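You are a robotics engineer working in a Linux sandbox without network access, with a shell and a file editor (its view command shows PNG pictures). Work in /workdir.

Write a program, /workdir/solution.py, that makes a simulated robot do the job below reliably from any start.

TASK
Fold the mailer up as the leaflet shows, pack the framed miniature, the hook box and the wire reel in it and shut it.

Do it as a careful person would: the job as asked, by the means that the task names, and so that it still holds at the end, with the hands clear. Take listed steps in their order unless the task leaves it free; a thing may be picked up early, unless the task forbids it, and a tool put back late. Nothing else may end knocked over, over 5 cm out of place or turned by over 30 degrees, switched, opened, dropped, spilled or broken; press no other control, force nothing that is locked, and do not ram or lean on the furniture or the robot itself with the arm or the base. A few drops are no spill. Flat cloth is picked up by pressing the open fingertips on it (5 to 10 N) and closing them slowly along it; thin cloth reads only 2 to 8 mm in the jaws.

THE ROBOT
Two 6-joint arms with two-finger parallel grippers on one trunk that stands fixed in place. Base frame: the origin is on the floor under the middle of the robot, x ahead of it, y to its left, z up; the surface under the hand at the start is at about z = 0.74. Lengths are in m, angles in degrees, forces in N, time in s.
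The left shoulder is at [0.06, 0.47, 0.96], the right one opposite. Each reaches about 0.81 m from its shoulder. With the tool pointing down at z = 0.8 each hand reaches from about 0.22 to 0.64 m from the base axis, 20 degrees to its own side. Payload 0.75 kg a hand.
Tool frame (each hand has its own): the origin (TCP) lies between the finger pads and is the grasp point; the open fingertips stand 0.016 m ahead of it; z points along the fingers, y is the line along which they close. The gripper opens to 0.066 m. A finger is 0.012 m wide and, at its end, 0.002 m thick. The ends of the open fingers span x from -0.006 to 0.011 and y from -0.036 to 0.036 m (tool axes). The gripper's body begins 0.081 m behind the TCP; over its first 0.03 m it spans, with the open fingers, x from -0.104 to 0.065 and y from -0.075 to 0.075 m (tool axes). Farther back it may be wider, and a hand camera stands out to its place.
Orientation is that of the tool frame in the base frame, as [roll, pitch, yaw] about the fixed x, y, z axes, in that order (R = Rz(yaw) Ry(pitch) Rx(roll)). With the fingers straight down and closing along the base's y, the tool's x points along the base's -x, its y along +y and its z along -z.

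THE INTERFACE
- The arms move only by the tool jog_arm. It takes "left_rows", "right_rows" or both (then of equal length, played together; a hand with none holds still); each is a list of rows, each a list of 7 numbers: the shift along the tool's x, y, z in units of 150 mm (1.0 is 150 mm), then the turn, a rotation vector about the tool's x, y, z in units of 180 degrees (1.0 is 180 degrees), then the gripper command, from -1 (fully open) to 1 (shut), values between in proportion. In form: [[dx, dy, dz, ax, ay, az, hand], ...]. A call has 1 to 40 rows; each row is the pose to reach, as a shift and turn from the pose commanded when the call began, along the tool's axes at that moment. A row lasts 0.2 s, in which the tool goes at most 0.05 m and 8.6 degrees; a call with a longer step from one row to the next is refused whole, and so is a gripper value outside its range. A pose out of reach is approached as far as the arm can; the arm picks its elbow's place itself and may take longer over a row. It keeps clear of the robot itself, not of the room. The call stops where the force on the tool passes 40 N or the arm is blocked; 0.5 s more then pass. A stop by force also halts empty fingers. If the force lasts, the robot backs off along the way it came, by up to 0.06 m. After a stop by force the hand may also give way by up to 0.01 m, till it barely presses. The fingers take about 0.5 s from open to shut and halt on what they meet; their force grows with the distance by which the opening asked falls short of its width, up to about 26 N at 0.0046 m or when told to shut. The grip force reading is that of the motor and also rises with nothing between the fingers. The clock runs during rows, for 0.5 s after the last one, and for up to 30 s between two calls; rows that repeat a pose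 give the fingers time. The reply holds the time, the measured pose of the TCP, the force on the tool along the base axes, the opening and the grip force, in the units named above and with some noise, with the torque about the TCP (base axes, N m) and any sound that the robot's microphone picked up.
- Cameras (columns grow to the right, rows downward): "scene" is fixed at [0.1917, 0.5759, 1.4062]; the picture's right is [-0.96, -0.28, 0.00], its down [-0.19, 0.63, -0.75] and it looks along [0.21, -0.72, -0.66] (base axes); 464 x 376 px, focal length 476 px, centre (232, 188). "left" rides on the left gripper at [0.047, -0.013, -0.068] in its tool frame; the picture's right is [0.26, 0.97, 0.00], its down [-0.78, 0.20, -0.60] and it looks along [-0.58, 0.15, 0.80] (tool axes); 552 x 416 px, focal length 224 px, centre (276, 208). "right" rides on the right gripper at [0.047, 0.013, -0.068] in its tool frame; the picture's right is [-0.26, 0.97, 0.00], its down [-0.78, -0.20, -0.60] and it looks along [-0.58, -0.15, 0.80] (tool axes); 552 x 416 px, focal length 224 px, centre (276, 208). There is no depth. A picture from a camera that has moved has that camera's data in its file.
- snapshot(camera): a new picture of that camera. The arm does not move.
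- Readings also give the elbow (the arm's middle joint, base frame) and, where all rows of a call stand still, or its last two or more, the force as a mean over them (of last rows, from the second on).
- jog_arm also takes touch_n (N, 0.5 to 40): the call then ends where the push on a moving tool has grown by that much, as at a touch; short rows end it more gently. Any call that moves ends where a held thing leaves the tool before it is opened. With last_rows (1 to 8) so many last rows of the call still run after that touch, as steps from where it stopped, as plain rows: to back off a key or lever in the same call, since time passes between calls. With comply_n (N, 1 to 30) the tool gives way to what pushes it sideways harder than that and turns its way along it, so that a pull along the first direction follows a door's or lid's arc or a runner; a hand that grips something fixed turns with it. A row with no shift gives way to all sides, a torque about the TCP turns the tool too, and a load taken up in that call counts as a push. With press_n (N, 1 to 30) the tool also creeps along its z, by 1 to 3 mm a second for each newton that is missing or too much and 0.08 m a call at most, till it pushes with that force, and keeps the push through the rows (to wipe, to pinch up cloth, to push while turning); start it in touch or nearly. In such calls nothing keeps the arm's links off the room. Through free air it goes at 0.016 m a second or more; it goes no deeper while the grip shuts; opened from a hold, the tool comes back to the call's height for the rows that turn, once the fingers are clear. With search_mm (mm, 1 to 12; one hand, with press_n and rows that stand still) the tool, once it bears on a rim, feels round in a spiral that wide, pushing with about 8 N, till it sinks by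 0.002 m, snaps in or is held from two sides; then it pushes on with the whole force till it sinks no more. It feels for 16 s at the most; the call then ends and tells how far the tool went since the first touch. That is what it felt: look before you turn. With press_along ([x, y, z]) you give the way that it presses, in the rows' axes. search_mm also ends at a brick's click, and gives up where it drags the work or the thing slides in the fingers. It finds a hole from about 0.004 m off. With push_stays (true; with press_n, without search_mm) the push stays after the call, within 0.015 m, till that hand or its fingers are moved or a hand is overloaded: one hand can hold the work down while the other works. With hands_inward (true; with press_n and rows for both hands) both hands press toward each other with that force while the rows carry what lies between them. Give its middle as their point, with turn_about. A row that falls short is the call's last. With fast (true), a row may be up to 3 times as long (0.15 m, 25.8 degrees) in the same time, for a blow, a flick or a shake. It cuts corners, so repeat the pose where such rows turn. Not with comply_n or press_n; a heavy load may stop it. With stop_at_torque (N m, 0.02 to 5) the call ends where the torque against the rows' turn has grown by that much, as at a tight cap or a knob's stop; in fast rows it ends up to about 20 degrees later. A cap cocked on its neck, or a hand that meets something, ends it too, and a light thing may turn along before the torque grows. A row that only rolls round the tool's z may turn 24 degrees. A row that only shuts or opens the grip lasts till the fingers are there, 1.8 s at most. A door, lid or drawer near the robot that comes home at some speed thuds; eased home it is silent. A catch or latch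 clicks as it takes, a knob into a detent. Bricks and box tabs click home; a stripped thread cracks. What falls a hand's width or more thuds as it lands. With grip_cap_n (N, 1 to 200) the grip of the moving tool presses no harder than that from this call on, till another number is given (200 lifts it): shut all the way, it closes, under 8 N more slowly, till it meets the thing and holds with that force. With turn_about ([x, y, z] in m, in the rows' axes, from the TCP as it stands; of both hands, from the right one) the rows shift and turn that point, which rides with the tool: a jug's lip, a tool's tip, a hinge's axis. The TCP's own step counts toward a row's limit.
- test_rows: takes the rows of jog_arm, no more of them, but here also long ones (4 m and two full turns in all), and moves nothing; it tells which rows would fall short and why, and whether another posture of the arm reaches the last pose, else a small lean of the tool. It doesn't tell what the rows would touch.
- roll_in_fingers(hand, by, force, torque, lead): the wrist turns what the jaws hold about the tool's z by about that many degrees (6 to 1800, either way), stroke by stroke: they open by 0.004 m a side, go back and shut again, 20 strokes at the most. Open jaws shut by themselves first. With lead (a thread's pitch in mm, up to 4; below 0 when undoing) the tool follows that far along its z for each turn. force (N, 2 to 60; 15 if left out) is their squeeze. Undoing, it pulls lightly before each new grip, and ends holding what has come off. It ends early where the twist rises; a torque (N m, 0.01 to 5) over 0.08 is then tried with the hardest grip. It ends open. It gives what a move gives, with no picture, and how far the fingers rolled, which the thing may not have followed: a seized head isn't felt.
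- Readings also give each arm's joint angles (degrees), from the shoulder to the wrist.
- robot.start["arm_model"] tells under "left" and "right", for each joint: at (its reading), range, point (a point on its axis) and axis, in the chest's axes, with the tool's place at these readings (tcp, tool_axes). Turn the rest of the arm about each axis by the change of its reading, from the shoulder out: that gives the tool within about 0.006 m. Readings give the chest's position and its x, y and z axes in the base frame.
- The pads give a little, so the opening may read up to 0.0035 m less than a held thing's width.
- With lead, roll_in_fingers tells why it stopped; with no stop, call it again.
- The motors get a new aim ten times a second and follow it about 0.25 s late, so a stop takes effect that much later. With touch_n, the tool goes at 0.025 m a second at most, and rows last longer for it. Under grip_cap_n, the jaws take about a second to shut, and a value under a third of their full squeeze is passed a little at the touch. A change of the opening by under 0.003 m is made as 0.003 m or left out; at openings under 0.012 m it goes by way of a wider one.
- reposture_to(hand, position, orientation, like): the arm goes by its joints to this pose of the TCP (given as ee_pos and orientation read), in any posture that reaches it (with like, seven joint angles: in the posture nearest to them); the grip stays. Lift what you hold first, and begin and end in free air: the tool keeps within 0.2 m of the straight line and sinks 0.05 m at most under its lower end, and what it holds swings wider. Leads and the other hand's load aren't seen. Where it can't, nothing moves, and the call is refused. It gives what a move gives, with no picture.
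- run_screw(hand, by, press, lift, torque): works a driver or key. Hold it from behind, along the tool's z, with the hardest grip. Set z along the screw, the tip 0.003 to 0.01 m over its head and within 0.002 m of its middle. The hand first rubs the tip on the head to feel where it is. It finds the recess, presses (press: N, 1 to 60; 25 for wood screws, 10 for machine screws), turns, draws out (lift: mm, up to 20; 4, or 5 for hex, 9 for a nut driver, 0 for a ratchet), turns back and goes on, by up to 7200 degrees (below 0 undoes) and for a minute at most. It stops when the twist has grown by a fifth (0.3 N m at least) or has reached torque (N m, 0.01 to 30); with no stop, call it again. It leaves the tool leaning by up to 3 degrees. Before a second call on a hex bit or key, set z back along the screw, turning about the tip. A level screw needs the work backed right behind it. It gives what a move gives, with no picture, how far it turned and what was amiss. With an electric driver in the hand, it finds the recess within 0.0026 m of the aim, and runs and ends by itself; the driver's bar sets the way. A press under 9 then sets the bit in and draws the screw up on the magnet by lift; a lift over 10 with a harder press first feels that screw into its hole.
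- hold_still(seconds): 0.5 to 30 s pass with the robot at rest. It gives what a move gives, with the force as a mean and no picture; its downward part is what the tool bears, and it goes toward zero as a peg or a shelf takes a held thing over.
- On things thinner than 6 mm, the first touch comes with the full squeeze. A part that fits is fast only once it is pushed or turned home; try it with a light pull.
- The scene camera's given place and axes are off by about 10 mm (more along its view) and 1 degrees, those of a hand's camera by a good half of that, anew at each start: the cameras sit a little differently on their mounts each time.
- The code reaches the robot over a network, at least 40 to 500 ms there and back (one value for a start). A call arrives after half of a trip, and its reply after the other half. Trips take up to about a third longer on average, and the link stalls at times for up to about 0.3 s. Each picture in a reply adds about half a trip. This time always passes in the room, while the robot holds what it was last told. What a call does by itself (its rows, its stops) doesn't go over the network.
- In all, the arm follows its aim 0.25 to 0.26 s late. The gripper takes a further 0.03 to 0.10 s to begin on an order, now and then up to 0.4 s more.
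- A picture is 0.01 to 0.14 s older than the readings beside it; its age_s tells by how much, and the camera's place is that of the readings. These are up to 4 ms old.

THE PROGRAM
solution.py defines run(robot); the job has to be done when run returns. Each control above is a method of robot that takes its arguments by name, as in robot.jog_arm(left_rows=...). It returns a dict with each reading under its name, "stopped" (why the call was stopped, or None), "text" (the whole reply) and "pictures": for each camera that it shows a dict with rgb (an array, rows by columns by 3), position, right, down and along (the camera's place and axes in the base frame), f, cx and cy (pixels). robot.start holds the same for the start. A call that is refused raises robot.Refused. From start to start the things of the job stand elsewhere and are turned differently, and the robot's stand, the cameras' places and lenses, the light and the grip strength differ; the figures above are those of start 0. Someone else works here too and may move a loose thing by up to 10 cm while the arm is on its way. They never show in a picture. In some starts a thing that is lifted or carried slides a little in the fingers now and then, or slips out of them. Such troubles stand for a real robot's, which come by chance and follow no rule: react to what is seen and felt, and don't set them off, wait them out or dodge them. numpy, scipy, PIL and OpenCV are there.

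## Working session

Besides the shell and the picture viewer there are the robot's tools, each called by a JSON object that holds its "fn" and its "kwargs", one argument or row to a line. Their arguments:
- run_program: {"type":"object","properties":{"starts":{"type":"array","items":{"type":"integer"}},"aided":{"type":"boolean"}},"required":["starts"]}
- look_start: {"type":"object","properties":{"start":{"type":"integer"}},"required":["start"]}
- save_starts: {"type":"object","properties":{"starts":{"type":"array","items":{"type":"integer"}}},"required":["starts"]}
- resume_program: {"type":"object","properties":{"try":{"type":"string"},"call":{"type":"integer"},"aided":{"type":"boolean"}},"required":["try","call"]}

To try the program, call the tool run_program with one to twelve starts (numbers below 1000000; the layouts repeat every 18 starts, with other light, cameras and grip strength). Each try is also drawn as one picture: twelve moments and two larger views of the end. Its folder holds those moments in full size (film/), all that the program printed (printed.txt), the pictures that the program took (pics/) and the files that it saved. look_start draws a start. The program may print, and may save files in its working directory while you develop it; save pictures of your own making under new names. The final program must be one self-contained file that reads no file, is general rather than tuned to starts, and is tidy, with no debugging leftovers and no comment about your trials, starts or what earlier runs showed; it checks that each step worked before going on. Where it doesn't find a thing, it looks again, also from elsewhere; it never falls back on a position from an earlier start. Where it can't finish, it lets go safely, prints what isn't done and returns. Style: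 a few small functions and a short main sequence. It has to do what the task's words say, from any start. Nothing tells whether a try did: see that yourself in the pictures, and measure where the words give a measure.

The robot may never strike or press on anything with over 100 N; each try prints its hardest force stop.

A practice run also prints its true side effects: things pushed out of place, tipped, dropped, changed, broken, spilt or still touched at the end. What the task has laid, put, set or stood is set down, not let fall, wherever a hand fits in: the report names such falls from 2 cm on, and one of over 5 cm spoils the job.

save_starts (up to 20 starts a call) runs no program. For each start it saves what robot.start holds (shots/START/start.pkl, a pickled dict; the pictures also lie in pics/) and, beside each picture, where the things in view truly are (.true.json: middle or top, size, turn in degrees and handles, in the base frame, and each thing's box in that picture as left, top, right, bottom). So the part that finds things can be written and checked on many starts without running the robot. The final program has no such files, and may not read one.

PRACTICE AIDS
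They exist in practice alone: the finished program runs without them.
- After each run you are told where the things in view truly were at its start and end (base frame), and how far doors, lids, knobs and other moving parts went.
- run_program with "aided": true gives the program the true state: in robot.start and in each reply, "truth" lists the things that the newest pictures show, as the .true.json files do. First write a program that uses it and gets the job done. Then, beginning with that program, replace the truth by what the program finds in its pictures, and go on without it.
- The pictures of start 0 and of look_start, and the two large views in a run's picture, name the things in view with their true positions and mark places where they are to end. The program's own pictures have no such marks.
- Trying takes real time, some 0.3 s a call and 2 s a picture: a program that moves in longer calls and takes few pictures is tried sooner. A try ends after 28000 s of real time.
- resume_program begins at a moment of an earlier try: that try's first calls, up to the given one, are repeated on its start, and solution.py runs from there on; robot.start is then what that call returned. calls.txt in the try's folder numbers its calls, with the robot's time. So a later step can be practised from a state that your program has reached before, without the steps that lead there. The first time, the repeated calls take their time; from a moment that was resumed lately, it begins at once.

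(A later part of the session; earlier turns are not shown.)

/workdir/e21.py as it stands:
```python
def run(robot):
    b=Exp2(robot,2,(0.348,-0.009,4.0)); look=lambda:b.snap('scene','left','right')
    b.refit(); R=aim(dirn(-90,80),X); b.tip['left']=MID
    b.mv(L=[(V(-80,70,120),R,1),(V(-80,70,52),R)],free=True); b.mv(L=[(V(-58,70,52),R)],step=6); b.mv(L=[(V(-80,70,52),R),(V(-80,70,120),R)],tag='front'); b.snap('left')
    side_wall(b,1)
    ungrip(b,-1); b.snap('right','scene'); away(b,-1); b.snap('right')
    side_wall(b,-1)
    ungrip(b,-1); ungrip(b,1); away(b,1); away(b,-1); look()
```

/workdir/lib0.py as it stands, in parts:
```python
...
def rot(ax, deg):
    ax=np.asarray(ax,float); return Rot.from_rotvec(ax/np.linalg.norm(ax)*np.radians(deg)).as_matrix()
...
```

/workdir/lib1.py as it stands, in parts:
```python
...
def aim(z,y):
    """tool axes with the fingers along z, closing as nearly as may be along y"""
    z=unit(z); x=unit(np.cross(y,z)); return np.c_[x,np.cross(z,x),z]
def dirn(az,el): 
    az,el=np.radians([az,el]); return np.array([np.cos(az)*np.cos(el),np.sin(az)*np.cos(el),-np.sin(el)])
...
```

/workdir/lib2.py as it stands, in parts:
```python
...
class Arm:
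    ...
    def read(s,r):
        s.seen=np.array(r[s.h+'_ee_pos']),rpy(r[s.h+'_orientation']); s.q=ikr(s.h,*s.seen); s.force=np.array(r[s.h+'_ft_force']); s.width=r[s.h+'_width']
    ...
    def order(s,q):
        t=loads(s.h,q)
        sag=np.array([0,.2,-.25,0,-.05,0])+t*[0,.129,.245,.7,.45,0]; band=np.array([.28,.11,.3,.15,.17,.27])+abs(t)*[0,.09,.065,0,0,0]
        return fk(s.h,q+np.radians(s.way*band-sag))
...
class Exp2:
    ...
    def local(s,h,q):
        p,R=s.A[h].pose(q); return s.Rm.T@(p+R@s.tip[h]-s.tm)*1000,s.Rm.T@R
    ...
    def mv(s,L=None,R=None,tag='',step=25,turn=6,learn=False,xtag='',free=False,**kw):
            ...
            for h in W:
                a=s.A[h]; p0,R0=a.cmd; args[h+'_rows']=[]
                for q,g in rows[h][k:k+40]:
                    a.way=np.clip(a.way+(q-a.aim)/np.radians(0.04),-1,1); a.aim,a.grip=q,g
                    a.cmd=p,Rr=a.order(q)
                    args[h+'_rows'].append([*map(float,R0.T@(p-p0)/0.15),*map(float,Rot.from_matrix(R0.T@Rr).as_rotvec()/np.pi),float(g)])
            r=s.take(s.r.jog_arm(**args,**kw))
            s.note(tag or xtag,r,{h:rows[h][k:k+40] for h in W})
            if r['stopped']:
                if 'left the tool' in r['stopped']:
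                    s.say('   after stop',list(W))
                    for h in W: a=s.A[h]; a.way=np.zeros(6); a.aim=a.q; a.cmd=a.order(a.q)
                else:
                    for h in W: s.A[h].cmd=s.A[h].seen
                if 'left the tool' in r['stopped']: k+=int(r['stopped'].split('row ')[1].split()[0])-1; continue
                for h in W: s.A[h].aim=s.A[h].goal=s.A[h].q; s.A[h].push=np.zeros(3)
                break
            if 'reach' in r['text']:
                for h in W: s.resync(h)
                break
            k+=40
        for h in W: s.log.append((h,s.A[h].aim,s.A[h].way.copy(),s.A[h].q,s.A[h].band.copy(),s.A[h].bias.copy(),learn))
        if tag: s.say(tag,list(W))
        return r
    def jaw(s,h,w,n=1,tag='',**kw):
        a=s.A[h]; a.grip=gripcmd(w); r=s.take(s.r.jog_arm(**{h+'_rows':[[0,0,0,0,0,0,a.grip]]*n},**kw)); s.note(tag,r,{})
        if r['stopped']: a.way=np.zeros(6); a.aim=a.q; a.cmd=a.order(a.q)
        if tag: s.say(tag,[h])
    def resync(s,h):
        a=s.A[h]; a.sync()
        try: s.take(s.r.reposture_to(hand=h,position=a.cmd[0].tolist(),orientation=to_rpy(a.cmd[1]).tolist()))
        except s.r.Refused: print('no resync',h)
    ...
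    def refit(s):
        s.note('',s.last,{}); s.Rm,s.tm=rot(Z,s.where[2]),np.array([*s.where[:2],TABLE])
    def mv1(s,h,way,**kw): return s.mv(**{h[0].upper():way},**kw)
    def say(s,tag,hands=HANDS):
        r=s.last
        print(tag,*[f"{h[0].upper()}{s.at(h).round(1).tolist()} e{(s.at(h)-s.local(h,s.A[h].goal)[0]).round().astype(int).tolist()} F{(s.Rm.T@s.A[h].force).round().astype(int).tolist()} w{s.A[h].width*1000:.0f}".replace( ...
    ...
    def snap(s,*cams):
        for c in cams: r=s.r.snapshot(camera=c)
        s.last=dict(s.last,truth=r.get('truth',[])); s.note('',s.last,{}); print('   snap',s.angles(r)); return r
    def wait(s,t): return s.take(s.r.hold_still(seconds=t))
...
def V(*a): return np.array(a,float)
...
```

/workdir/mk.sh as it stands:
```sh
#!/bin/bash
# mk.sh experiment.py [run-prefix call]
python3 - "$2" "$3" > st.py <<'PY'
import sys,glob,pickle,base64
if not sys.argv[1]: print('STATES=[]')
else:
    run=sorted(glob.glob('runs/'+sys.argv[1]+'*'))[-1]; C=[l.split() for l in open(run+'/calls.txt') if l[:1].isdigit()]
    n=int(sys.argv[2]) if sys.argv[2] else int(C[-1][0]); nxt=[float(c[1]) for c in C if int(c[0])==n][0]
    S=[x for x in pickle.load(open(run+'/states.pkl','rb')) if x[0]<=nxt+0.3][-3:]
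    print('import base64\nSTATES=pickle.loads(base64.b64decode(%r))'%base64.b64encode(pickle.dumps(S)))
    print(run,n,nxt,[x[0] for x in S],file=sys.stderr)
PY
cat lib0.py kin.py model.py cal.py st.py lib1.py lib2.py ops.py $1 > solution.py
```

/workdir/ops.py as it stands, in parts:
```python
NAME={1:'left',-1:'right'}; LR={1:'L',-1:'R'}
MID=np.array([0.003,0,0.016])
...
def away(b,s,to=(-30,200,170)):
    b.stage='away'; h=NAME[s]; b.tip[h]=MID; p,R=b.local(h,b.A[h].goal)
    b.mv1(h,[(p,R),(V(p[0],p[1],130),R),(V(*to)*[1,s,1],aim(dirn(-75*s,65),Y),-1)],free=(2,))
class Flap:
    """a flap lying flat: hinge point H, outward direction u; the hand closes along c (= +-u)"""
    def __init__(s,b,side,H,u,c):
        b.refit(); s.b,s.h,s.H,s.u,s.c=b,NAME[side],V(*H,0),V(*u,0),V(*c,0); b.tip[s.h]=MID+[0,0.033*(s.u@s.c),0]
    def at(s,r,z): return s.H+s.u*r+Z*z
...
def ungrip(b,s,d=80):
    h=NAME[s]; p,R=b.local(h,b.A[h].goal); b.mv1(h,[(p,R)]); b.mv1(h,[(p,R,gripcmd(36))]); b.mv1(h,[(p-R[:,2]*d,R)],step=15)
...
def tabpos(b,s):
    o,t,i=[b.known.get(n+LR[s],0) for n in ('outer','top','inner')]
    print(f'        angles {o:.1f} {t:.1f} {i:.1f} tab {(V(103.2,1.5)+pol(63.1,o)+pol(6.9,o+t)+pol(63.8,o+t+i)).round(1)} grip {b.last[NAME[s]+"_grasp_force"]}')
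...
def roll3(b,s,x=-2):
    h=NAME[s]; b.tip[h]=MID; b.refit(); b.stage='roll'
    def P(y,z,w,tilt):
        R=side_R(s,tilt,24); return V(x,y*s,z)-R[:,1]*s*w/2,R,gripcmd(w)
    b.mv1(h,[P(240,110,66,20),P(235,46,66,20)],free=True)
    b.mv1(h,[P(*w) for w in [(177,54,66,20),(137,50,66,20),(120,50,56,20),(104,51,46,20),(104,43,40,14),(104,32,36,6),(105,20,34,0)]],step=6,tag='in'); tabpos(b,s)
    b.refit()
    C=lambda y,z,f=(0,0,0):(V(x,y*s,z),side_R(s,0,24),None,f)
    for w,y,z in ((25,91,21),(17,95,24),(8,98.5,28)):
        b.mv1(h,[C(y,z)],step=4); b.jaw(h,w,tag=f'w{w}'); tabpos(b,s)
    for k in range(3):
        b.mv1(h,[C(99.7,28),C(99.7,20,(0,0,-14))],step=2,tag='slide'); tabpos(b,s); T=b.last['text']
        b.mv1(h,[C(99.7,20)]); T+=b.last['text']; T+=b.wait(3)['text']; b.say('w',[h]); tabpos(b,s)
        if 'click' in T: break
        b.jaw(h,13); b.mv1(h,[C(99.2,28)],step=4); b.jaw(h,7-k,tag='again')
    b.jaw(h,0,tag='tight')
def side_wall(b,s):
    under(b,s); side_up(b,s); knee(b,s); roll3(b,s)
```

```bash
cd /workdir; grep -n "!\|LIMIT\|resync" runs/039_start2/printed.txt | cut -c1-220 | head -20; python3 - <<'E'
s=open('/workdir/ops.py').read()
s=s.replace("""aim(dirn(-75*s,65),Y),-1)],free=(2,))
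""","""aim(dirn(-75*s,65),Y),-1)],free=(2,))
    e=b.at(h)-b.local(h,b.A[h].goal)[0]
    if np.linalg.norm(e)>3: print('   resync',h,e.round()); b.resync(h)
""")
s=s.replace("""    b.jaw(h,0,tag='tight')
""","""    b.mv1(h,[C(99.7,20,(0,0,-8))]); b.jaw(h,0); b.mv1(h,[C(99.7,20,(0,0,-14))],tag='tight')
""")
open('/workdir/ops.py','w').write(s)
E
./mk.sh e21.py 039 126
```

```text
31:LIMIT right [ 40.  72.  12.   7. 107.  33.]
34:LIMIT right [ 40.  71.  12.  10. 111.  34.]
52:   ! stopped in row 1 (left hand): the held thing left the tool; the commanded pose is now the measured oneruns/039_start2 126 433.1 [430.0, 433.1, 433.1]
```

{"fn": "resume_program", "kwargs": {
  "try": "runs/039_start2",
  "call": 126,
  "aided": true
}}

```text
start 2: the program ran to its end; ended at 703 s after 98 calls; force stops 0; side effects: none; picture: runs/049_start2/film.png
truly, at the start (base frame, m): mailer middle [0.348, -0.009, 0.741], turned -86.0 degrees; framed miniature middle [0.528, 0.241, 0.748], turned 60.0 degrees; mailer inside top [0.352, -0.008, 0.743], turned -86.0 degrees; hook box middle [0.414, -0.351, 0.748], turned -44.0 degrees; wire reel middle [0.52, -0.318, 0.748], turned -110.0 degrees; mailer right inner wall middle [0.363, -0.212, 0.741], turned to 0.0 degrees (shut 90.0, open 0.0); mailer right wall top middle [0.36, -0.178, 0.741], turned to 0.0 degrees (shut 90.0, open 0.0); mailer right outer wall middle [0.358, -0.143, 0.741], turned to -0.0 degrees (shut 90.0, open 0.0); mailer right back ear middle [0.441, -0.126, 0.741], turned to 0.0 degrees (shut 90.0, open 0.0); mailer right front ear middle [0.273, -0.138, 0.741], turned to -0.0 degrees (shut 90.0, open 0.0); mailer left outer wall middle [0.339, 0.126, 0.741], turned to -0.0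 degrees (shut 90.0, open 0.0); mailer left back ear middle [0.423, 0.121, 0.741], turned to 0.0 degrees (shut 90.0, open 0.0); mailer right lid wing middle [0.525, -0.112, 0.741], turned to 0.0 degrees (shut 90.0, open 0.0); mailer left wall top middle [0.336, 0.161, 0.741], turned to 0.0 degrees (shut 90.0, open 0.0); mailer back wall middle [0.434, -0.003, 0.741], turned to -0.0 degrees (shut 90.0, open 0.0); mailer left front ear middle [0.255, 0.109, 0.741], turned to -0.0 degrees (shut 90.0, open 0.0)
truly, at the end (base frame, m): mailer middle [0.374, -0.019, 0.741], turned -87.0 degrees; framed miniature middle [0.528, 0.241, 0.748], turned 60.0 degrees; mailer inside top [0.378, -0.018, 0.743], turned -87.0 degrees; hook box middle [0.414, -0.351, 0.748], turned -44.0 degrees; wire reel middle [0.52, -0.318, 0.748], turned -110.0 degrees; mailer right lid wing middle [0.45, -0.129, 0.856], turned to 0.0 degrees (shut 90.0, open 0.0); mailer right wall top middle [0.38, -0.119, 0.805], turned to 78.5 degrees (shut 90.0, open 0.0); mailer left lid wing middle [0.436, 0.101, 0.856], turned to 0.1 degrees (shut 90.0, open 0.0); mailer right front ear middle [0.346, -0.121, 0.774], turned to 89.4 degrees (shut 90.0, open 0.0); mailer right outer wall middle [0.38, -0.122, 0.773], turned to 89.6 degrees (shut 90.0, open 0.0); mailer right inner wall middle [0.38, -0.115, 0.775], turned to 100.7 degrees (shut 90.0, open 0.0); mailer left wall top middle [0.368, 0.081, 0.805], turned to 75.1 degrees (shut 90.0, open 0.0); mailer right back ear middle [0.414, -0.116, 0.775], turned to 89.5 degrees (shut 90.0, open 0.0); mailer left front ear middle [0.334, 0.079, 0.774], turned to 89.4 degrees (shut 90.0, open 0.0); mailer left outer wall middle [0.367, 0.085, 0.773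], turned to 89.7 degrees (shut 90.0, open 0.0); mailer left inner wall middle [0.368, 0.078, 0.775], turned to 104.1 degrees (shut 90.0, open 0.0)
truly, parts that move: mailer right inner wall turns from 90 (shut) to 0 (open) degrees: 0 at the start, 0 to 109.9 on the way, 100.7 at the end; mailer right wall top turns from 90 (shut) to 0 (open) degrees: 0 at the start, 0 to 81.9 on the way, 78.5 at the end; mailer right outer wall turns from 90 (shut) to 0 (open) degrees: -0 at the start, -0 to 92.4 on the way, 89.6 at the end; mailer right back ear turns from 90 (shut) to 0 (open) degrees: 0 at the start, 0 to 109.5 on the way, 89.5 at the end; mailer right front ear turns from 90 (shut) to 0 (open) degrees: -0 at the start, -0 to 110.4 on the way, 89.4 at the end; mailer left outer wall turns from 90 (shut) to 0 (open) degrees: -0 at the start, -0 to 90.5 on the way, 89.7 at the end; mailer left back ear turns from 90 (shut) to 0 (open) degrees: 0 at the start, 0 to 94.8 on the way, 89.4 at the end; mailer right lid wing turns from 90 (shut) to 0 (open) degrees: 0 at the start, 0 to 0 on the way, 0 at the end
[3,-1,10] F[-1,1,28] w8 innerL=105 M[1,-2,1] 0 t0
   snap  M[1,-2,1] 0 t0
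   snap back=82 topL=76 M[2,-2,1] 0 t0
up R[-0.9,-82.4,82.9] e[1,0,1] F[-2,-4,4] w66 innerL=104 outerR=77 topR=20 innerR=66
rest R[-1.3,-180.1,140.5] e[1,0,1] F[1,-1,-3] w66 topR=9 innerR=36
press R[-1.0,-92.0,68.7] e[1,7,2] F[7,-1,16] w0 topL=77 outerR=92 topR=59 innerR=38 fearR=110 bearR=110
knee R[-1.5,-92.0,66.5] e[1,7,0] F[8,0,15] w0 outerR=91 topR=82 innerR=37 fearR=99 bearR=98
rest R[-2.7,-185.3,129.8] e[-1,0,0] F[-1,0,-3] w0 topR=46
LIMIT right [ 38.  15. 132.  58.   4. -30.]
LIMIT right [ 49.  20. 121. -10.   8.  46.]
in R[-1.3,-88.5,21.0] e[1,-1,1] F[-1,-4,4] w33 topL=78 innerL=102 outerR=89 topR=81 innerR=73 fearR=89 bearR=90
        angles 89.2 80.9 73.0 tab [68.4  8.9] grip 2.0
w25 R[-2.3,-92.0,22.1] e[0,-1,1] F[1,2,-2] w24 innerR=82
        angles 89.1 80.8 82.0 tab [77.6  5.2] grip 1.9
w17 R[-2.5,-94.8,24.3] e[-1,0,0] F[3,4,0] w18 topR=79 innerR=89 M[0,0,2] 0 t0
        angles 89.2 79.4 89.2 tab [83.8  3.6] grip 7.0
   ! stopped in row 2 (right hand): the held thing left the tool; the commanded pose is now the measured one
   after stop R[-2.5,-95.4,28.5] e[0,3,0] F[0,0,-1] w17 topL=79 innerL=101 topR=77 innerR=93 M[0,0,3] 0 t1
w8 R[-2.5,-99.9,27.2] e[-1,-1,-1] F[2,4,0] w9 topL=78 innerL=102 topR=70 innerR=110 M[0,-1,2] 0 t0
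        angles 89.9 70.1 109.9 tab [96.7  3.2] grip 5.4
slide R[-2.9,-100.3,21.9] e[-1,-1,2] F[-4,-1,22] w8 topR=76 innerR=104 M[0,-1,2] 0 t0
        angles 89.8 75.8 104.4 tab [96.7  2.5] grip 17.8
w R[-0.8,-99.7,23.2] e[1,0,3] F[-2,-3,0] w8  M[1,0,2] 0 t0
        angles 89.7 76.7 103.5 tab [96.7  2.4] grip 17.9
again R[-2.7,-100.0,26.7] e[-1,-1,-1] F[0,-1,0] w8  M[1,-1,3] 0 t1
slide R[-2.4,-99.9,23.9] e[0,0,4] F[-4,-2,24] w8 topL=77 innerL=104 topR=77 innerR=103 M[1,0,2] 0 t0
        angles 89.8 76.9 103.4 tab [96.8  2.4] grip 19.3
w R[-0.8,-98.7,24.9] e[1,1,5] F[-3,-4,0] w8  M[2,1,2] 0 t0
        angles 89.7 77.7 102.6 tab [96.8  2.3] grip 20.1
again R[-1.4,-99.3,27.7] e[1,0,0] F[2,2,-1] w8  M[2,0,2] 0 t0
slide R[-2.2,-99.7,25.4] e[0,0,5] F[-3,-3,25] w8  M[1,0,2] 0 t0
        angles 89.8 77.7 102.6 tab [96.8  2.3] grip 21.1
w R[-1.0,-98.9,26.0] e[1,1,6] F[-4,-4,0] w8 topR=78 innerR=102 M[2,1,2] 0 t0
        angles 89.7 78.5 101.8 tab [96.8  2.2] grip 20.8
again R[-1.9,-99.6,28.6] e[0,0,1] F[2,0,0] w8 innerR=103 M[1,0,2] 0 t0
tight R[-1.5,-99.0,27.0] e[1,1,7] F[-2,-2,26] w8 innerR=101
   resync left [ 5. -8. 25.]
   snap topL=75 M[9,-13,1] -1 t0
```

```bash
cd /workdir; cut -c1-190 $(ls -d runs/* | tail -1)/printed.txt | sed -n 18,40p
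```

```text
slide L[-1.5,100.7,20.7] e[1,1,1] F[1,-1,15] w9 topL=73 innerL=107
        angles 90.0 73.1 107.1 tab [96.8  2.8] grip 12.4
w L[-0.8,100.9,20.9] e[1,1,1] F[1,0,0] w9  M[1,-1,2] 0 t0
        angles 89.8 73.6 106.5 tab [96.7  2.8] grip 11.6
again L[0.9,100.3,29.4] e[3,1,1] F[1,0,-1] w8  M[1,-1,2] 0 t0
slide L[0.5,99.8,27.2] e[3,0,7] F[-1,2,23] w9 topL=74 innerL=106
        angles 90.3 74.1 106.1 tab [96.8  2.7] grip 18.1
w L[1.7,99.8,27.6] e[4,0,8] F[-1,3,0] w8  M[1,-1,2] 0 t0
        angles 90.3 74.7 105.5 tab [96.8  2.6] grip 17.5
again L[-0.3,99.6,29.5] e[2,0,1] F[0,1,0] w8  M[1,-1,2] 0 t0
slide L[-0.5,99.7,28.2] e[2,0,8] F[-2,3,24] w8 topL=75 innerL=105
        angles 90.2 75.1 105.1 tab [96.8  2.6] grip 20.4
w L[0.2,99.7,29.2] e[2,0,9] F[-2,6,0] w8  M[1,-1,2] 0 t0
        angles 90.2 75.7 104.5 tab [96.7  2.5] grip 19.9
again L[0.4,99.6,31.1] e[2,0,3] F[1,-1,-1] w8 innerL=106 M[1,-2,2] 0 t0
tight L[0.6,99.1,29.9] e[3,-1,10] F[-1,1,28] w8 innerL=105 M[1,-2,1] 0 t0
   snap  M[1,-2,1] 0 t0
   snap back=82 topL=76 M[2,-2,1] 0 t0
up R[-0.9,-82.4,82.9] e[1,0,1] F[-2,-4,4] w66 innerL=104 outerR=77 topR=20 innerR=66
rest R[-1.3,-180.1,140.5] e[1,0,1] F[1,-1,-3] w66 topR=9 innerR=36
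press R[-1.0,-92.0,68.7] e[1,7,2] F[7,-1,16] w0 topL=77 outerR=92 topR=59 innerR=38 fearR=110 bearR=110
knee R[-1.5,-92.0,66.5] e[1,7,0] F[8,0,15] w0 outerR=91 topR=82 innerR=37 fearR=99 bearR=98
rest R[-2.7,-185.3,129.8] e[-1,0,0] F[-1,0,-3] w0 topR=46
```

```bash
cd /workdir; python3 - <<'E'
s=open('/workdir/lib2.py').read()
old=s[s.index("            if r['stopped']:\n                if 'left the tool'"):s.index("            if 'reach' in r['text']:")]
new="""            if r['stopped']:
                s.rebase(W)
                if 'left the tool' in r['stopped']: k+=int(r['stopped'].split('row ')[1].split()[0])-1; continue
                for h in W: s.A[h].goal=s.A[h].q; s.A[h].push=np.zeros(3)
                break
"""
s=s.replace(old,new)
s=s.replace("""        if r['stopped']: a.way=np.zeros(6); a.aim=a.q; a.cmd=a.order(a.q)
""","""        if r['stopped']: s.rebase([h])
""")
s=s.replace("""    def resync(s,h):""","""    def rebase(s,moved):
        for a in s.A.values(): a.way=np.zeros(6); a.aim=a.q; a.cmd=a.order(a.q)
        for h,a in s.A.items():
            if h not in moved and a.push.any(): F=a.push; a.push=np.zeros(3); s.mv1(h,[(*s.local(h,a.goal),None,F)])
    def resync(s,h):""")
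open('/workdir/lib2.py','w').write(s)
s=open('/workdir/ops.py').read()
old=s[s.index("    for w,y,z in ((25,91,21)"):s.index("def side_wall")]
new="""    for w,y,z in ((25,91,21),(17,95,24)):
        b.mv1(h,[C(y,z)],step=4); b.jaw(h,w)
    b.mv1(h,[C(98.5,32)],step=4); b.jaw(h,0,tag='cap',grip_cap_n=9); tabpos(b,s)
    b.mv1(h,[C(99.7,32)])
    for z,cap in ((29,8),(26,6),(23,4),(20,3)):
        b.mv1(h,[C(99.7,z,(0,0,-1.5*cap))],step=2,tag='slide',grip_cap_n=cap); tabpos(b,s)
    b.jaw(h,0,grip_cap_n=200); b.mv1(h,[C(99.7,b.at(h)[2],(0,0,-10))],tag='tight'); tabpos(b,s)
def seat(b,s,F=14,x=-2):
    h=NAME[s]; b.tip[h]=MID; b.refit(); b.stage='seat'; R=rot(Y,-18)@aim(dirn(-90*s,75),X*s)
    P=lambda z,f=0:(V(x,99.5*s,z),R,1,V(0,0,-f))
    b.mv1(h,[P(120),P(76)],free=True); b.mv1(h,[P(67),P(66,F)],step=4,tag='seat'); tabpos(b,s); b.wait(4); b.say('w',[h]); tabpos(b,s)
"""
s=s.replace(old,new)
open('/workdir/ops.py','w').write(s)
E
cat > e21.py <<'E'
def run(robot):
    b=Exp2(robot,2,(0.348,-0.009,4.0)); look=lambda:b.snap('scene','left','right')
    b.refit(); R=aim(dirn(-90,80),X); b.tip['left']=MID
    b.mv(L=[(V(-80,70,120),R,1),(V(-80,70,52),R)],free=True); b.mv(L=[(V(-58,70,52),R)],step=6); b.mv(L=[(V(-80,70,52),R),(V(-80,70,120),R)],tag='front'); b.snap('left')
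    side_wall(b,1)
    ungrip(b,-1); away(b,-1); b.snap('right')
    side_wall(b,-1)
    ungrip(b,-1); seat(b,-1); ungrip(b,1); seat(b,1); away(b,1); away(b,-1); look(); b.say('end')
E
./mk.sh e21.py 039 126
```

```text
runs/039_start2 126 433.1 [430.0, 433.1, 433.1]
```

{"fn": "resume_program", "kwargs": {
  "try": "runs/039_start2",
  "call": 126,
  "aided": true
}}

```text
start 2: the program ran to its end; ended at 669 s after 74 calls; force stops 0; side effects: none; picture: runs/050_start2/film.png
truly, at the start (base frame, m): mailer middle [0.348, -0.009, 0.741], turned -86.0 degrees; framed miniature middle [0.528, 0.241, 0.748], turned 60.0 degrees; mailer inside top [0.352, -0.008, 0.743], turned -86.0 degrees; hook box middle [0.414, -0.351, 0.748], turned -44.0 degrees; wire reel middle [0.52, -0.318, 0.748], turned -110.0 degrees; mailer right inner wall middle [0.363, -0.212, 0.741], turned to 0.0 degrees (shut 90.0, open 0.0); mailer right wall top middle [0.36, -0.178, 0.741], turned to 0.0 degrees (shut 90.0, open 0.0); mailer right outer wall middle [0.358, -0.143, 0.741], turned to -0.0 degrees (shut 90.0, open 0.0); mailer right back ear middle [0.441, -0.126, 0.741], turned to 0.0 degrees (shut 90.0, open 0.0); mailer right front ear middle [0.273, -0.138, 0.741], turned to -0.0 degrees (shut 90.0, open 0.0); mailer left outer wall middle [0.339, 0.126, 0.741], turned to -0.0 degrees (shut 90.0, open 0.0); mailer left back ear middle [0.423, 0.121, 0.741], turned to 0.0 degrees (shut 90.0, open 0.0); mailer right lid wing middle [0.525, -0.112, 0.741], turned to 0.0 degrees (shut 90.0, open 0.0); mailer left wall top middle [0.336, 0.161, 0.741], turned to 0.0 degrees (shut 90.0, open 0.0); mailer back wall middle [0.434, -0.003, 0.741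], turned to -0.0 degrees (shut 90.0, open 0.0); mailer left front ear middle [0.255, 0.109, 0.741], turned to -0.0 degrees (shut 90.0, open 0.0)
truly, at the end (base frame, m): mailer middle [0.363, -0.005, 0.741], turned -85.0 degrees; framed miniature middle [0.528, 0.241, 0.748], turned 60.0 degrees; mailer inside top [0.367, -0.005, 0.743], turned -85.0 degrees; hook box middle [0.414, -0.351, 0.748], turned -44.0 degrees; wire reel middle [0.52, -0.318, 0.748], turned -110.0 degrees; mailer left lid wing middle [0.412, 0.115, 0.857], turned to 0.1 degrees (shut 90.0, open 0.0); mailer right lid wing middle [0.434, -0.114, 0.857], turned to 0.0 degrees (shut 90.0, open 0.0); mailer right wall top middle [0.377, -0.151, 0.79], turned to 46.7 degrees (shut 90.0, open 0.0); mailer right inner wall middle [0.375, -0.123, 0.806], turned to 64.1 degrees (shut 90.0, open 0.0); mailer left wall top middle [0.354, 0.095, 0.805], turned to 80.3 degrees (shut 90.0, open 0.0); mailer right outer wall middle [0.375, -0.13, 0.764], turned to 45.7 degrees (shut 90.0, open 0.0); mailer left outer wall middle [0.354, 0.098, 0.773], turned to 89.6 degrees (shut 90.0, open 0.0); mailer left front ear middle [0.323, 0.092, 0.772], turned to 89.5 degrees (shut 90.0, open 0.0); mailer left inner wall middle [0.354, 0.091, 0.775], turned to 98.9 degrees (shut 90.0, open 0.0); mailer right front ear middle [0.342, -0.108, 0.772], turned to 89.3 degrees (shut 90.0, open 0.0); mailer left back ear middle [0.386, 0.098, 0.773], turned to 89.5 degrees (shut 90.0, open 0.0)
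truly, parts that move: mailer right inner wall turns from 90 (shut) to 0 (open) degrees: 0 at the start, 0 to 110.7 on the way, 64.1 at the end; mailer right wall top turns from 90 (shut) to 0 (open) degrees: 0 at the start, 0 to 80.5 on the way, 46.7 at the end; mailer right outer wall turns from 90 (shut) to 0 (open) degrees: -0 at the start, -0 to 91.5 on the way, 45.7 at the end; mailer right back ear turns from 90 (shut) to 0 (open) degrees: 0 at the start, 0 to 99.7 on the way, 86.7 at the end; mailer right front ear turns from 90 (shut) to 0 (open) degrees: -0 at the start, -0 to 112.7 on the way, 89.3 at the end; mailer left outer wall turns from 90 (shut) to 0 (open) degrees: -0 at the start, -0 to 90.3 on the way, 89.6 at the end; mailer left back ear turns from 90 (shut) to 0 (open) degrees: 0 at the start, 0 to 93.5 on the way, 89.5 at the end; mailer right lid wing turns from 90 (shut) to 0 (open) degrees: 0 at the start, 0 to 0 on the way, 0 at the end
[-2,0,-3] F[-2,2,7] w14 innerL=102
        angles 89.4 71.7 102.1 tab [89.8  3.5] grip 4.4
slide L[-3.3,100.0,18.3] e[-1,0,-2] F[-1,3,7] w14 
        angles 89.4 71.7 102.2 tab [89.9  3.5] grip 4.1
tight L[-2.9,100.6,17.4] e[-1,1,0] F[0,-1,17] w8 back=87 topL=70 innerL=110 M[1,-1,2] 0 t0
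        angles 90.0 69.8 110.3 tab [96.8  3.2] grip 28.9
   snap front=86 back=82 M[1,-1,2] 0 t0
up R[-0.9,-82.8,81.5] e[1,-1,0] F[-2,-4,2] w66 topL=71 outerR=78 topR=20 innerR=67
rest R[-2.1,-180.6,138.7] e[0,-1,-1] F[0,-1,-2] w66 topR=9 innerR=37
press R[-0.9,-94.3,66.3] e[1,5,0] F[8,-1,17] w0 innerL=109 outerR=92 topR=79 innerR=27 fearR=113 bearR=100
knee R[-1.3,-94.3,66.1] e[1,5,0] F[7,-1,17] w0 topR=80 fearR=110
rest R[-2.7,-184.4,128.9] e[-1,1,-1] F[-1,0,-3] w0 topR=46 innerR=34
LIMIT right [ 37.  15. 132.  59.   5. -33.]
LIMIT right [ 48.  20. 121.  -5.   8.  41.]
in R[-1.5,-88.1,20.0] e[0,0,0] F[-3,-4,4] w33 topL=72 outerR=89 topR=80 innerR=74 fearR=89 bearR=91
        angles 89.2 80.5 73.7 tab [68.7  8.8] grip 0.7
   ! stopped in row 1 (right hand): the held thing left the tool; the commanded pose is now the measured one
cap R[-4.2,-98.8,30.7] e[-2,0,-1] F[1,4,1] w11 innerL=108 topR=70 innerR=107 bearR=90 M[1,0,2] 0 t0
        angles 89.7 69.6 107.1 tab [93.1  3.4] grip 5.0
slide R[-4.3,-100.1,26.0] e[-2,0,-3] F[4,5,11] w9 topR=71 innerR=109
        angles 89.9 71.3 108.8 tab [96.8  3. ] grip 9.1
slide R[-4.3,-99.7,22.3] e[-2,0,-4] F[-1,-1,8] w9 
        angles 89.9 72.1 108.1 tab [96.9  2.9] grip 5.7
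slide R[-3.8,-99.9,19.4] e[-2,0,-4] F[-1,-1,4] w9 topR=72
        angles 89.9 72.2 107.9 tab [96.7  2.9] grip 2.9
slide R[-3.6,-99.9,17.4] e[-2,0,-3] F[-3,-3,4] w9 
        angles 89.9 72.2 107.9 tab [96.7  2.9] grip 3.4
tight R[-3.0,-99.9,16.9] e[-1,0,0] F[0,1,15] w8 
        angles 90.0 72.0 108.1 tab [96.7  2.9] grip 30.4
seat R[-3.1,-101.6,66.2] e[-1,-2,0] F[-1,0,18] w0 topL=73 outerR=50 topR=50 innerR=68 bearR=85
        angles 49.7 49.5 68.4 tab [80.6 70.1] grip 22.5
w R[-2.7,-102.4,65.8] e[-1,-3,0] F[0,-1,20] w0 outerR=49
        angles 49.7 49.5 68.4 tab [80.6 70.1] grip 23.1
   ! heard: click, click
seat L[-1.4,100.7,65.7] e[1,1,0] F[0,-1,19] w0 topL=80 innerL=99 outerR=46 topR=52
        angles 89.7 80.3 98.9 tab [95.5  2. ] grip 23.3
w L[-1.5,100.9,65.7] e[1,1,0] F[0,-1,19] w0 
        angles 89.7 80.3 98.9 tab [95.5  2. ] grip 22.8
   snap topR=47 innerR=64
end L[-31.0,201.5,167.4] e[-1,2,-3] F[2,-1,-1] w66 R[-31.0,-201.0,168.5] e[-1,-1,-1] F[4,2,0] w66
```

```bash
cd /workdir; cut -c1-190 $(ls -d runs/* | tail -1)/printed.txt | sed -n 9,28p
```

```text
LIMIT left [ -52.   15.  129.   51.    7. -101.]
in L[-1.8,87.0,21.0] e[0,-1,1] F[-1,5,4] w32 topL=86 innerL=68 fearL=90 bearL=90 bearR=90 M[0,-3,1] 0 t0
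        angles 89.9 85.8 68.1 tab [68.3  7.9] grip 1.3
   ! stopped in row 3 (left hand): the held thing left the tool; the commanded pose is now the measured one
cap L[-3.1,99.6,30.9] e[-1,1,-1] F[3,-4,1] w14 topL=74 innerL=98 M[0,0,2] 0 t0
        angles 89.3 73.7 98.4 tab [87.8  3.5] grip 6.3
slide L[-4.7,100.2,26.3] e[-3,0,-3] F[1,-3,11] w14 innerL=100 M[0,1,2] 0 t0
        angles 89.3 73.1 99.5 tab [88.4  3.5] grip 7.3
slide L[-4.4,99.7,24.4] e[-2,0,-2] F[-2,1,10] w14 topL=72 innerL=101
        angles 90.1 71.6 101.1 tab [88.5  3.5] grip 7.1
slide L[-3.6,99.9,19.9] e[-2,0,-3] F[-2,2,7] w14 innerL=102
        angles 89.4 71.7 102.1 tab [89.8  3.5] grip 4.4
slide L[-3.3,100.0,18.3] e[-1,0,-2] F[-1,3,7] w14 
        angles 89.4 71.7 102.2 tab [89.9  3.5] grip 4.1
tight L[-2.9,100.6,17.4] e[-1,1,0] F[0,-1,17] w8 back=87 topL=70 innerL=110 M[1,-1,2] 0 t0
        angles 90.0 69.8 110.3 tab [96.8  3.2] grip 28.9
   snap front=86 back=82 M[1,-1,2] 0 t0
up R[-0.9,-82.8,81.5] e[1,-1,0] F[-2,-4,2] w66 topL=71 outerR=78 topR=20 innerR=67
rest R[-2.1,-180.6,138.7] e[0,-1,-1] F[0,-1,-2] w66 topR=9 innerR=37
press R[-0.9,-94.3,66.3] e[1,5,0] F[8,-1,17] w0 innerL=109 outerR=92 topR=79 innerR=27 fearR=113 bearR=100
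```

```bash
cd /workdir; python3 - <<'E'
import pickle,glob
for r in ('047','048','049','050'):
    T=pickle.load(open(glob.glob('runs/'+r+'*')[0]+'/trace.pkl','rb'))
    for tag,t,k,w,_ in T:
        if tag in('in','slide','tight','seat','press','down','tilt-8','tilt0','w9','w8','end'):
            print(r,t,tag,'L',[k.get(n) for n in ('outerL','topL','innerL','fearL','bearL')],'fb',k.get('front'),k.get('back'),'R',[k.get(n) for n in ('outerR','topR','innerR','fearR','bearR')])
E
```

```text
047 479.1 press L [90.5, 81.7, 40.2, 92.9, 93.4] fb 87.1 87.5 R [0.0, 5.1, 18.8, 89.2, 88.7]
047 504.5 in L [89.8, 88.6, 65.8, 91.3, 93.4] fb 87.0 87.5 R [0.1, 5.1, 18.8, 89.2, 89.5]
047 523.7 tilt-8 L [90.4, 75.3, 104.9, 90.0, 90.0] fb 86.9 86.7 R [0.6, 5.1, 18.8, 89.1, 91.0]
047 526.4 tilt0 L [89.9, 72.3, 107.9, 89.5, 89.5] fb 86.9 86.6 R [0.6, 5.1, 18.8, 89.1, 89.8]
047 530.7 tilt0 L [90.0, 75.5, 104.7, 89.5, 89.5] fb 86.9 86.2 R [0.6, 5.1, 18.8, 89.1, 89.7]
047 532.6 down L [89.8, 76.5, 103.8, 89.5, 89.5] fb 86.9 86.5 R [0.5, 5.1, 18.8, 89.1, 89.5]
047 534.3 w9 L [89.7, 80.0, 100.3, 89.5, 89.5] fb 86.9 86.0 R [0.5, 5.1, 18.8, 89.1, 87.8]
047 535.6 down L [89.7, 80.1, 100.3, 89.5, 89.5] fb 86.9 86.0 R [0.5, 5.1, 18.8, 89.1, 87.9]
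047 538.0 down L [89.7, 80.1, 100.2, 89.5, 89.5] fb 86.9 85.9 R [1.8, 5.1, 18.8, 89.1, 88.6]
048 478.5 press L [90.2, 83.5, 39.9, 92.0, 93.5] fb 87.1 87.5 R [0.0, 5.1, 18.8, 89.2, 88.6]
048 503.5 in L [89.5, 85.8, 68.0, 89.4, 89.4] fb 87.0 87.5 R [0.0, 5.1, 18.8, 89.2, 89.8]
048 512.6 w8 L [89.9, 71.1, 109.0, 89.5, 89.5] fb 87.0 87.5 R [0.2, 5.1, 18.8, 89.2, 89.8]
048 514.7 slide L [89.7, 80.5, 99.9, 89.5, 89.5] fb 87.0 87.5 R [0.2, 5.1, 18.8, 89.2, 89.8]
048 526.4 tight L [89.7, 80.5, 99.9, 89.5, 89.5] fb 87.0 87.1 R [0.3, 5.1, 18.8, 89.1, 90.2]
048 574.1 press L [89.7, 80.5, 99.9, 89.5, 89.5] fb 87.6 87.1 R [90.4, 33.4, 53.9, 90.1, 90.1]
048 598.0 in L [89.7, 80.4, 100.0, 89.5, 89.5] fb 87.8 87.2 R [87.6, 49.5, 100.8, 89.2, 89.2]
048 607.1 w8 L [89.7, 80.9, 99.4, 89.5, 89.5] fb 87.8 87.2 R [90.5, 53.3, 124.0, 90.0, 90.0]
048 609.3 slide L [89.7, 80.4, 100.0, 89.5, 89.5] fb 87.8 87.2 R [90.4, 60.1, 119.5, 89.9, 89.9]
048 621.5 slide L [89.7, 80.5, 99.9, 89.5, 89.5] fb 87.8 87.2 R [90.4, 60.5, 119.1, 89.9, 89.9]
048 633.5 slide L [89.7, 80.7, 99.7, 89.5, 89.5] fb 87.8 87.2 R [90.4, 60.3, 119.3, 89.9, 89.9]
048 645.0 tight L [89.7, 81.6, 98.8, 89.5, 89.5] fb 87.8 87.2 R [90.4, 58.8, 120.7, 89.9, 89.9]
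049 478.4 press L [90.5, 75.9, 39.9, 92.1, 94.8] fb 82.3 87.4 R [0.0, 5.1, 18.8, 89.2, 88.5]
049 503.6 in L [90.1, 77.8, 75.8, 90.3, 93.4] fb 82.3 87.2 R [0.1, 5.1, 18.8, 89.2, 88.8]
049 512.7 w8 L [90.2, 69.0, 111.0, 89.7, 89.7] fb 82.3 87.2 R [0.1, 5.1, 18.8, 89.2, 88.8]
049 514.8 slide L [90.0, 73.1, 107.1, 89.5, 89.5] fb 82.3 87.2 R [0.1, 5.1, 18.8, 89.2, 88.8]
049 526.7 slide L [90.3, 74.1, 106.1, 89.8, 89.8] fb 82.3 87.2 R [0.3, 5.1, 18.8, 89.2, 88.9]
049 538.7 slide L [90.2, 75.1, 105.1, 89.7, 89.7] fb 82.3 87.2 R [0.3, 5.1, 18.8, 89.2, 89.0]
049 553.0 tight L [90.3, 75.2, 105.1, 89.9, 89.8] fb 82.3 87.2 R [0.3, 5.1, 18.8, 89.1, 89.0]
049 600.4 press L [89.9, 77.0, 103.3, 89.5, 89.5] fb 82.6 82.3 R [92.4, 58.9, 38.2, 110.4, 109.5]
049 624.9 in L [89.7, 77.9, 102.4, 89.4, 89.5] fb 82.7 82.3 R [89.2, 80.9, 73.0, 89.3, 90.1]
049 635.5 w8 L [89.7, 78.0, 102.3, 89.4, 89.4] fb 82.7 82.3 R [89.9, 70.1, 109.9, 89.5, 89.5]
049 637.7 slide L [89.7, 77.3, 103.0, 89.4, 89.4] fb 82.7 82.3 R [89.8, 75.8, 104.4, 89.5, 89.5]
049 649.6 slide L [89.7, 76.7, 103.6, 89.5, 89.5] fb 82.7 82.3 R [89.8, 76.9, 103.4, 89.5, 89.5]
049 661.5 slide L [89.7, 76.3, 103.9, 89.5, 89.5] fb 82.7 82.3 R [89.8, 77.7, 102.6, 89.5, 89.5]
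049 675.7 tight L [89.7, 75.9, 104.4, 89.5, 89.5] fb 82.7 82.3 R [89.8, 79.0, 101.3, 89.5, 89.5]
050 478.5 press L [90.1, 82.3, 40.5, 91.5, 93.5] fb 87.1 87.5 R [0.0, 5.1, 18.8, 89.2, 88.6]
050 503.6 in L [89.9, 85.8, 68.1, 89.5, 89.5] fb 86.9 87.5 R [0.0, 5.1, 18.8, 89.2, 89.9]
050 517.4 slide L [89.3, 73.1, 99.5, 89.4, 89.4] fb 86.9 87.5 R [0.7, 5.1, 18.8, 89.2, 89.3]
050 518.7 slide L [90.1, 71.6, 101.1, 89.6, 89.6] fb 86.9 87.5 R [0.6, 5.1, 18.8, 89.2, 89.3]
050 520.0 slide L [89.4, 71.7, 102.1, 89.4, 89.4] fb 86.9 87.5 R [0.6, 5.1, 18.8, 89.2, 89.4]
050 521.3 slide L [89.4, 71.7, 102.2, 89.4, 89.4] fb 86.9 86.9 R [0.6, 5.1, 18.8, 89.2, 89.4]
050 523.8 tight L [90.0, 69.8, 110.3, 89.5, 89.5] fb 86.9 86.6 R [0.6, 5.1, 18.8, 89.1, 89.8]
050 570.6 press L [90.0, 71.2, 108.9, 89.5, 89.5] fb 85.9 81.8 R [91.5, 78.7, 27.4, 112.7, 99.7]
050 594.5 in L [90.0, 71.8, 108.3, 89.5, 89.5] fb 85.5 81.9 R [89.2, 80.5, 73.7, 89.4, 90.6]
050 608.0 slide L [90.0, 72.4, 107.7, 89.5, 89.5] fb 85.5 81.9 R [89.9, 71.3, 108.8, 89.5, 89.5]
050 609.8 slide L [90.0, 72.5, 107.7, 89.5, 89.5] fb 85.5 81.9 R [89.9, 72.1, 108.1, 89.5, 89.5]
050 611.6 slide L [90.0, 72.5, 107.7, 89.5, 89.5] fb 85.5 81.9 R [89.9, 72.2, 107.9, 89.5, 89.5]
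050 613.1 slide L [90.0, 72.5, 107.6, 89.5, 89.5] fb 85.5 81.9 R [89.9, 72.2, 107.9, 89.5, 89.5]
050 616.1 tight L [90.0, 72.6, 107.6, 89.5, 89.5] fb 85.5 81.9 R [90.0, 72.0, 108.1, 89.5, 89.5]
050 627.5 seat L [90.0, 72.9, 107.3, 89.5, 89.5] fb 85.5 81.9 R [52.1, 45.4, 64.1, 89.3, 87.1]
050 630.0 seat L [90.0, 72.8, 107.3, 89.5, 89.5] fb 85.5 81.9 R [49.7, 49.5, 68.4, 89.3, 85.4]
050 636.6 seat L [89.9, 73.0, 107.2, 89.5, 89.5] fb 85.5 81.9 R [48.8, 50.1, 68.4, 89.3, 86.4]
050 638.0 seat L [89.8, 72.9, 106.2, 89.5, 89.5] fb 85.5 81.9 R [48.4, 50.3, 68.4, 89.3, 86.1]
050 640.1 seat L [89.8, 72.9, 106.1, 89.5, 89.5] fb 85.5 81.9 R [48.0, 50.5, 68.4, 89.3, 86.1]
050 640.1 seat L [89.8, 72.9, 106.1, 89.5, 89.5] fb 85.5 81.9 R [48.0, 50.5, 68.4, 89.3, 86.1]
050 646.2 seat L [89.8, 73.1, 106.0, 89.5, 89.5] fb 85.5 81.9 R [47.0, 51.1, 68.4, 89.3, 86.5]
050 648.8 seat L [89.7, 80.3, 98.9, 89.6, 89.7] fb 85.5 81.9 R [46.4, 51.5, 68.4, 89.3, 86.2]
```

```bash
cd /workdir; python3 - <<'E'
import pickle,glob
T=pickle.load(open(glob.glob('runs/049*')[0]+'/trace.pkl','rb'))
for tag,t,k,w,_ in T[:14]: print(t,tag,k.get('front'),k.get('back'),k.get('fearL'))
E
head -3 runs/049_start2/printed.txt | cut -c1-200; head -52 runs/039_start2/printed.txt | cut -c1-170
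```

```text
433.1  79.5 87.6 91.2
439.4  79.5 87.6 91.2
441.0  81.9 87.4 91.2
442.8 front 82.3 87.4 91.2
442.8  82.3 87.4 91.2
442.8  82.3 87.4 91.2
449.5  82.3 87.4 91.2
449.5  82.3 87.4 91.2
456.4 side up 82.3 87.4 91.2
466.0 rest 82.3 87.4 91.2
466.0 side up 82.3 87.4 91.2
471.6 knee 82.3 87.4 91.2
478.4 press 82.3 87.4 92.1
489.5 rest 82.3 87.2 92.1
front L[-81.1,68.0,122.5] e[-1,-2,3] F[2,-2,-2] w0 front=82 back=87 fearL=91 topR=5 innerR=19 fearR=89 bearR=89 M[4,-1,1] -2 t0
   snap  M[4,-1,1] -2 t0
up L[-0.5,80.6,83.8] e[2,-1,2] F[-2,5,2] w66 outerL=81 topL=12 innerL=70
   snap 
lifted L[81.7,139.8,31.1] e[2,3,0] F[-2,8,0] w66 bearL=39
rest L[81.0,155.0,0.9] e[1,-1,0] F[-3,3,1] w66 bearL=18
folded L[81.5,85.5,16.1] e[2,0,0] F[-3,5,2] w31 bearL=158
rest L[82.0,112.5,76.0] e[2,0,0] F[1,0,-3] w58 bearL=94
lifted L[-2.1,202.6,54.3] e[0,4,-1] F[-3,8,9] w66 topL=7 innerL=55
rest L[-3.4,242.5,2.6] e[-1,1,0] F[0,0,2] w66 topL=2 innerL=28
   snap 
lifted R[80.6,-138.6,29.4] e[1,-2,-1] F[-1,-6,0] w66 bearR=35
rest R[80.3,-156.4,1.1] e[0,0,0] F[-4,-3,3] w66 bearR=15
folded R[82.2,-86.0,16.4] e[2,-1,0] F[-4,-5,1] w31 bearR=156 M[-1,2,1] 0 t0
rest R[80.5,-112.2,75.9] e[1,0,0] F[-1,0,-3] w58 bearR=92 M[-1,2,1] 0 t0
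lifted R[-2.4,-203.3,54.9] e[0,-5,-1] F[-3,-7,4] w66 topR=17 innerR=42
rest R[-2.9,-242.8,2.9] e[-1,-1,0] F[0,1,1] w66 topR=5 innerR=19
   snap 
swung L[-97.2,46.0,1.8] e[-2,1,-1] F[1,-3,18] w0 R[-13.6,-100.5,137.3] e[-3,-1,-4] F[2,6,-7] w2 front=62 bearR=89 M[-30,-1,50] -1 t62
half R[50.9,-100.2,96.1] e[-4,0,-3] F[-5,-5,-1] w2 front=32 back=-1 bearR=90 M[-9,0,31] 0 t32
flat R[88.7,-100.8,27.7] e[-1,-1,-2] F[-8,-6,1] w2  M[3,-1,3] 0 t1
   snap back=0
over L[31.7,16.1,2.6] e[2,1,0] F[4,-6,17] w0 R[-33.2,-45.3,27.7] e[-7,5,5] F[-9,-7,11] w31 front=148 fearL=-34 fearR=-34
rest R[-76.1,-49.3,88.9] e[-1,1,1] F[0,0,-2] w53 front=87 fearL=-16 fearR=-16
   snap 
gripped L[-61.6,53.3,49.0] e[1,-2,0] F[1,-3,11] w2 front=79 M[4,1,2] 1 t0
ear R[-35.6,-75.1,35.2] e[3,-2,-1] F[-2,-4,1] w0 fearR=151 M[2,3,2] 1 t0
rest R[-32.1,-120.5,120.0] e[0,0,0] F[-1,-1,-3] w0 fearR=89 M[2,3,2] 1 t0
gripped R[-63.3,-54.8,47.9] e[-1,0,-1] F[2,1,13] w2 front=80
   snap 
ear L[-35.8,73.3,36.2] e[2,0,0] F[0,3,1] w0 fearL=154 M[1,-1,2] -1 t0
rest L[-30.2,119.8,121.3] e[2,-1,1] F[0,0,-2] w0 fearL=91 M[1,-1,2] -1 t0
   snap 
LIMIT right [ 40.  72.  12.   7. 107.  33.]
wall R[46.1,-99.5,46.4] e[0,0,1] F[1,1,5] w2 back=60
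wall rest R[42.7,-100.4,99.3] e[1,0,-1] F[4,4,-2] w30 back=28
LIMIT right [ 40.  71.  12.  10. 111.  34.]
wall R[26.7,-99.6,39.8] e[-1,0,2] F[0,1,5] w2 back=88
   snap 
(222, 8) L[-2.7,221.6,8.9] e[-1,0,1] F[-2,2,2] w66 
(208, 27) L[-1.8,207.5,27.4] e[0,0,0] F[0,2,-3] w66 outerL=4 topL=5 innerL=35 M[0,0,2] 0 t0
(188, 46) L[-1.5,189.1,45.4] e[1,1,-1] F[0,2,-3] w66 outerL=10 topL=10 innerL=46 M[1,0,2] 0 t0
(150, 68) L[-0.7,152.3,68.4] e[1,2,0] F[-2,6,2] w66 outerL=28 topL=15 innerL=71 M[1,0,1] -1 t0
(115, 84) L[-0.6,115.8,85.3] e[1,1,1] F[-2,6,2] w66 outerL=56 topL=13 M[1,0,1] -1 t0
(82, 82) L[-1.0,81.5,83.8] e[1,0,2] F[-1,5,3] w66 outerL=80 M[1,0,1] -1 t0
rest L[-3.2,175.0,95.4] e[-1,0,0] F[2,-3,-2] w66 outerL=44 topL=4 innerL=40 M[1,0,1] -1 t0
off L[-1.7,243.9,140.4] e[0,-1,0] F[2,-4,0] w66  M[1,0,1] -1 t0
   snap  M[1,0,1] -1 t0
(140, 85, 66) L[-1.4,172.5,86.2] e[1,-1,1] F[-2,4,1] w66 outerL=56 topL=6 innerL=51
(100, 86, 66) L[-0.7,133.3,87.4] e[1,0,1] F[0,3,2] w66 outerL=78 topL=8 innerL=58
(75, 75, 66) L[-0.1,108.3,76.6] e[2,0,2] F[-2,5,3] w66 outerL=90 topL=13 innerL=71
(66, 55, 66) L[-0.3,96.5,58.1] e[2,-2,3] F[-1,4,3] w66 innerL=98
(72, 38, 45) L[0.6,84.3,49.3] e[3,-10,11] F[-1,3,9] w45 topL=12 innerL=108 fearL=106
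(82, 27, 30) L[-0.0,91.5,32.6] e[2,-5,6] F[0,-2,6] w30 topL=18 innerL=132 fearL=90
   ! stopped in row 1 (left hand): the held thing left the tool; the commanded pose is now the measured one
```

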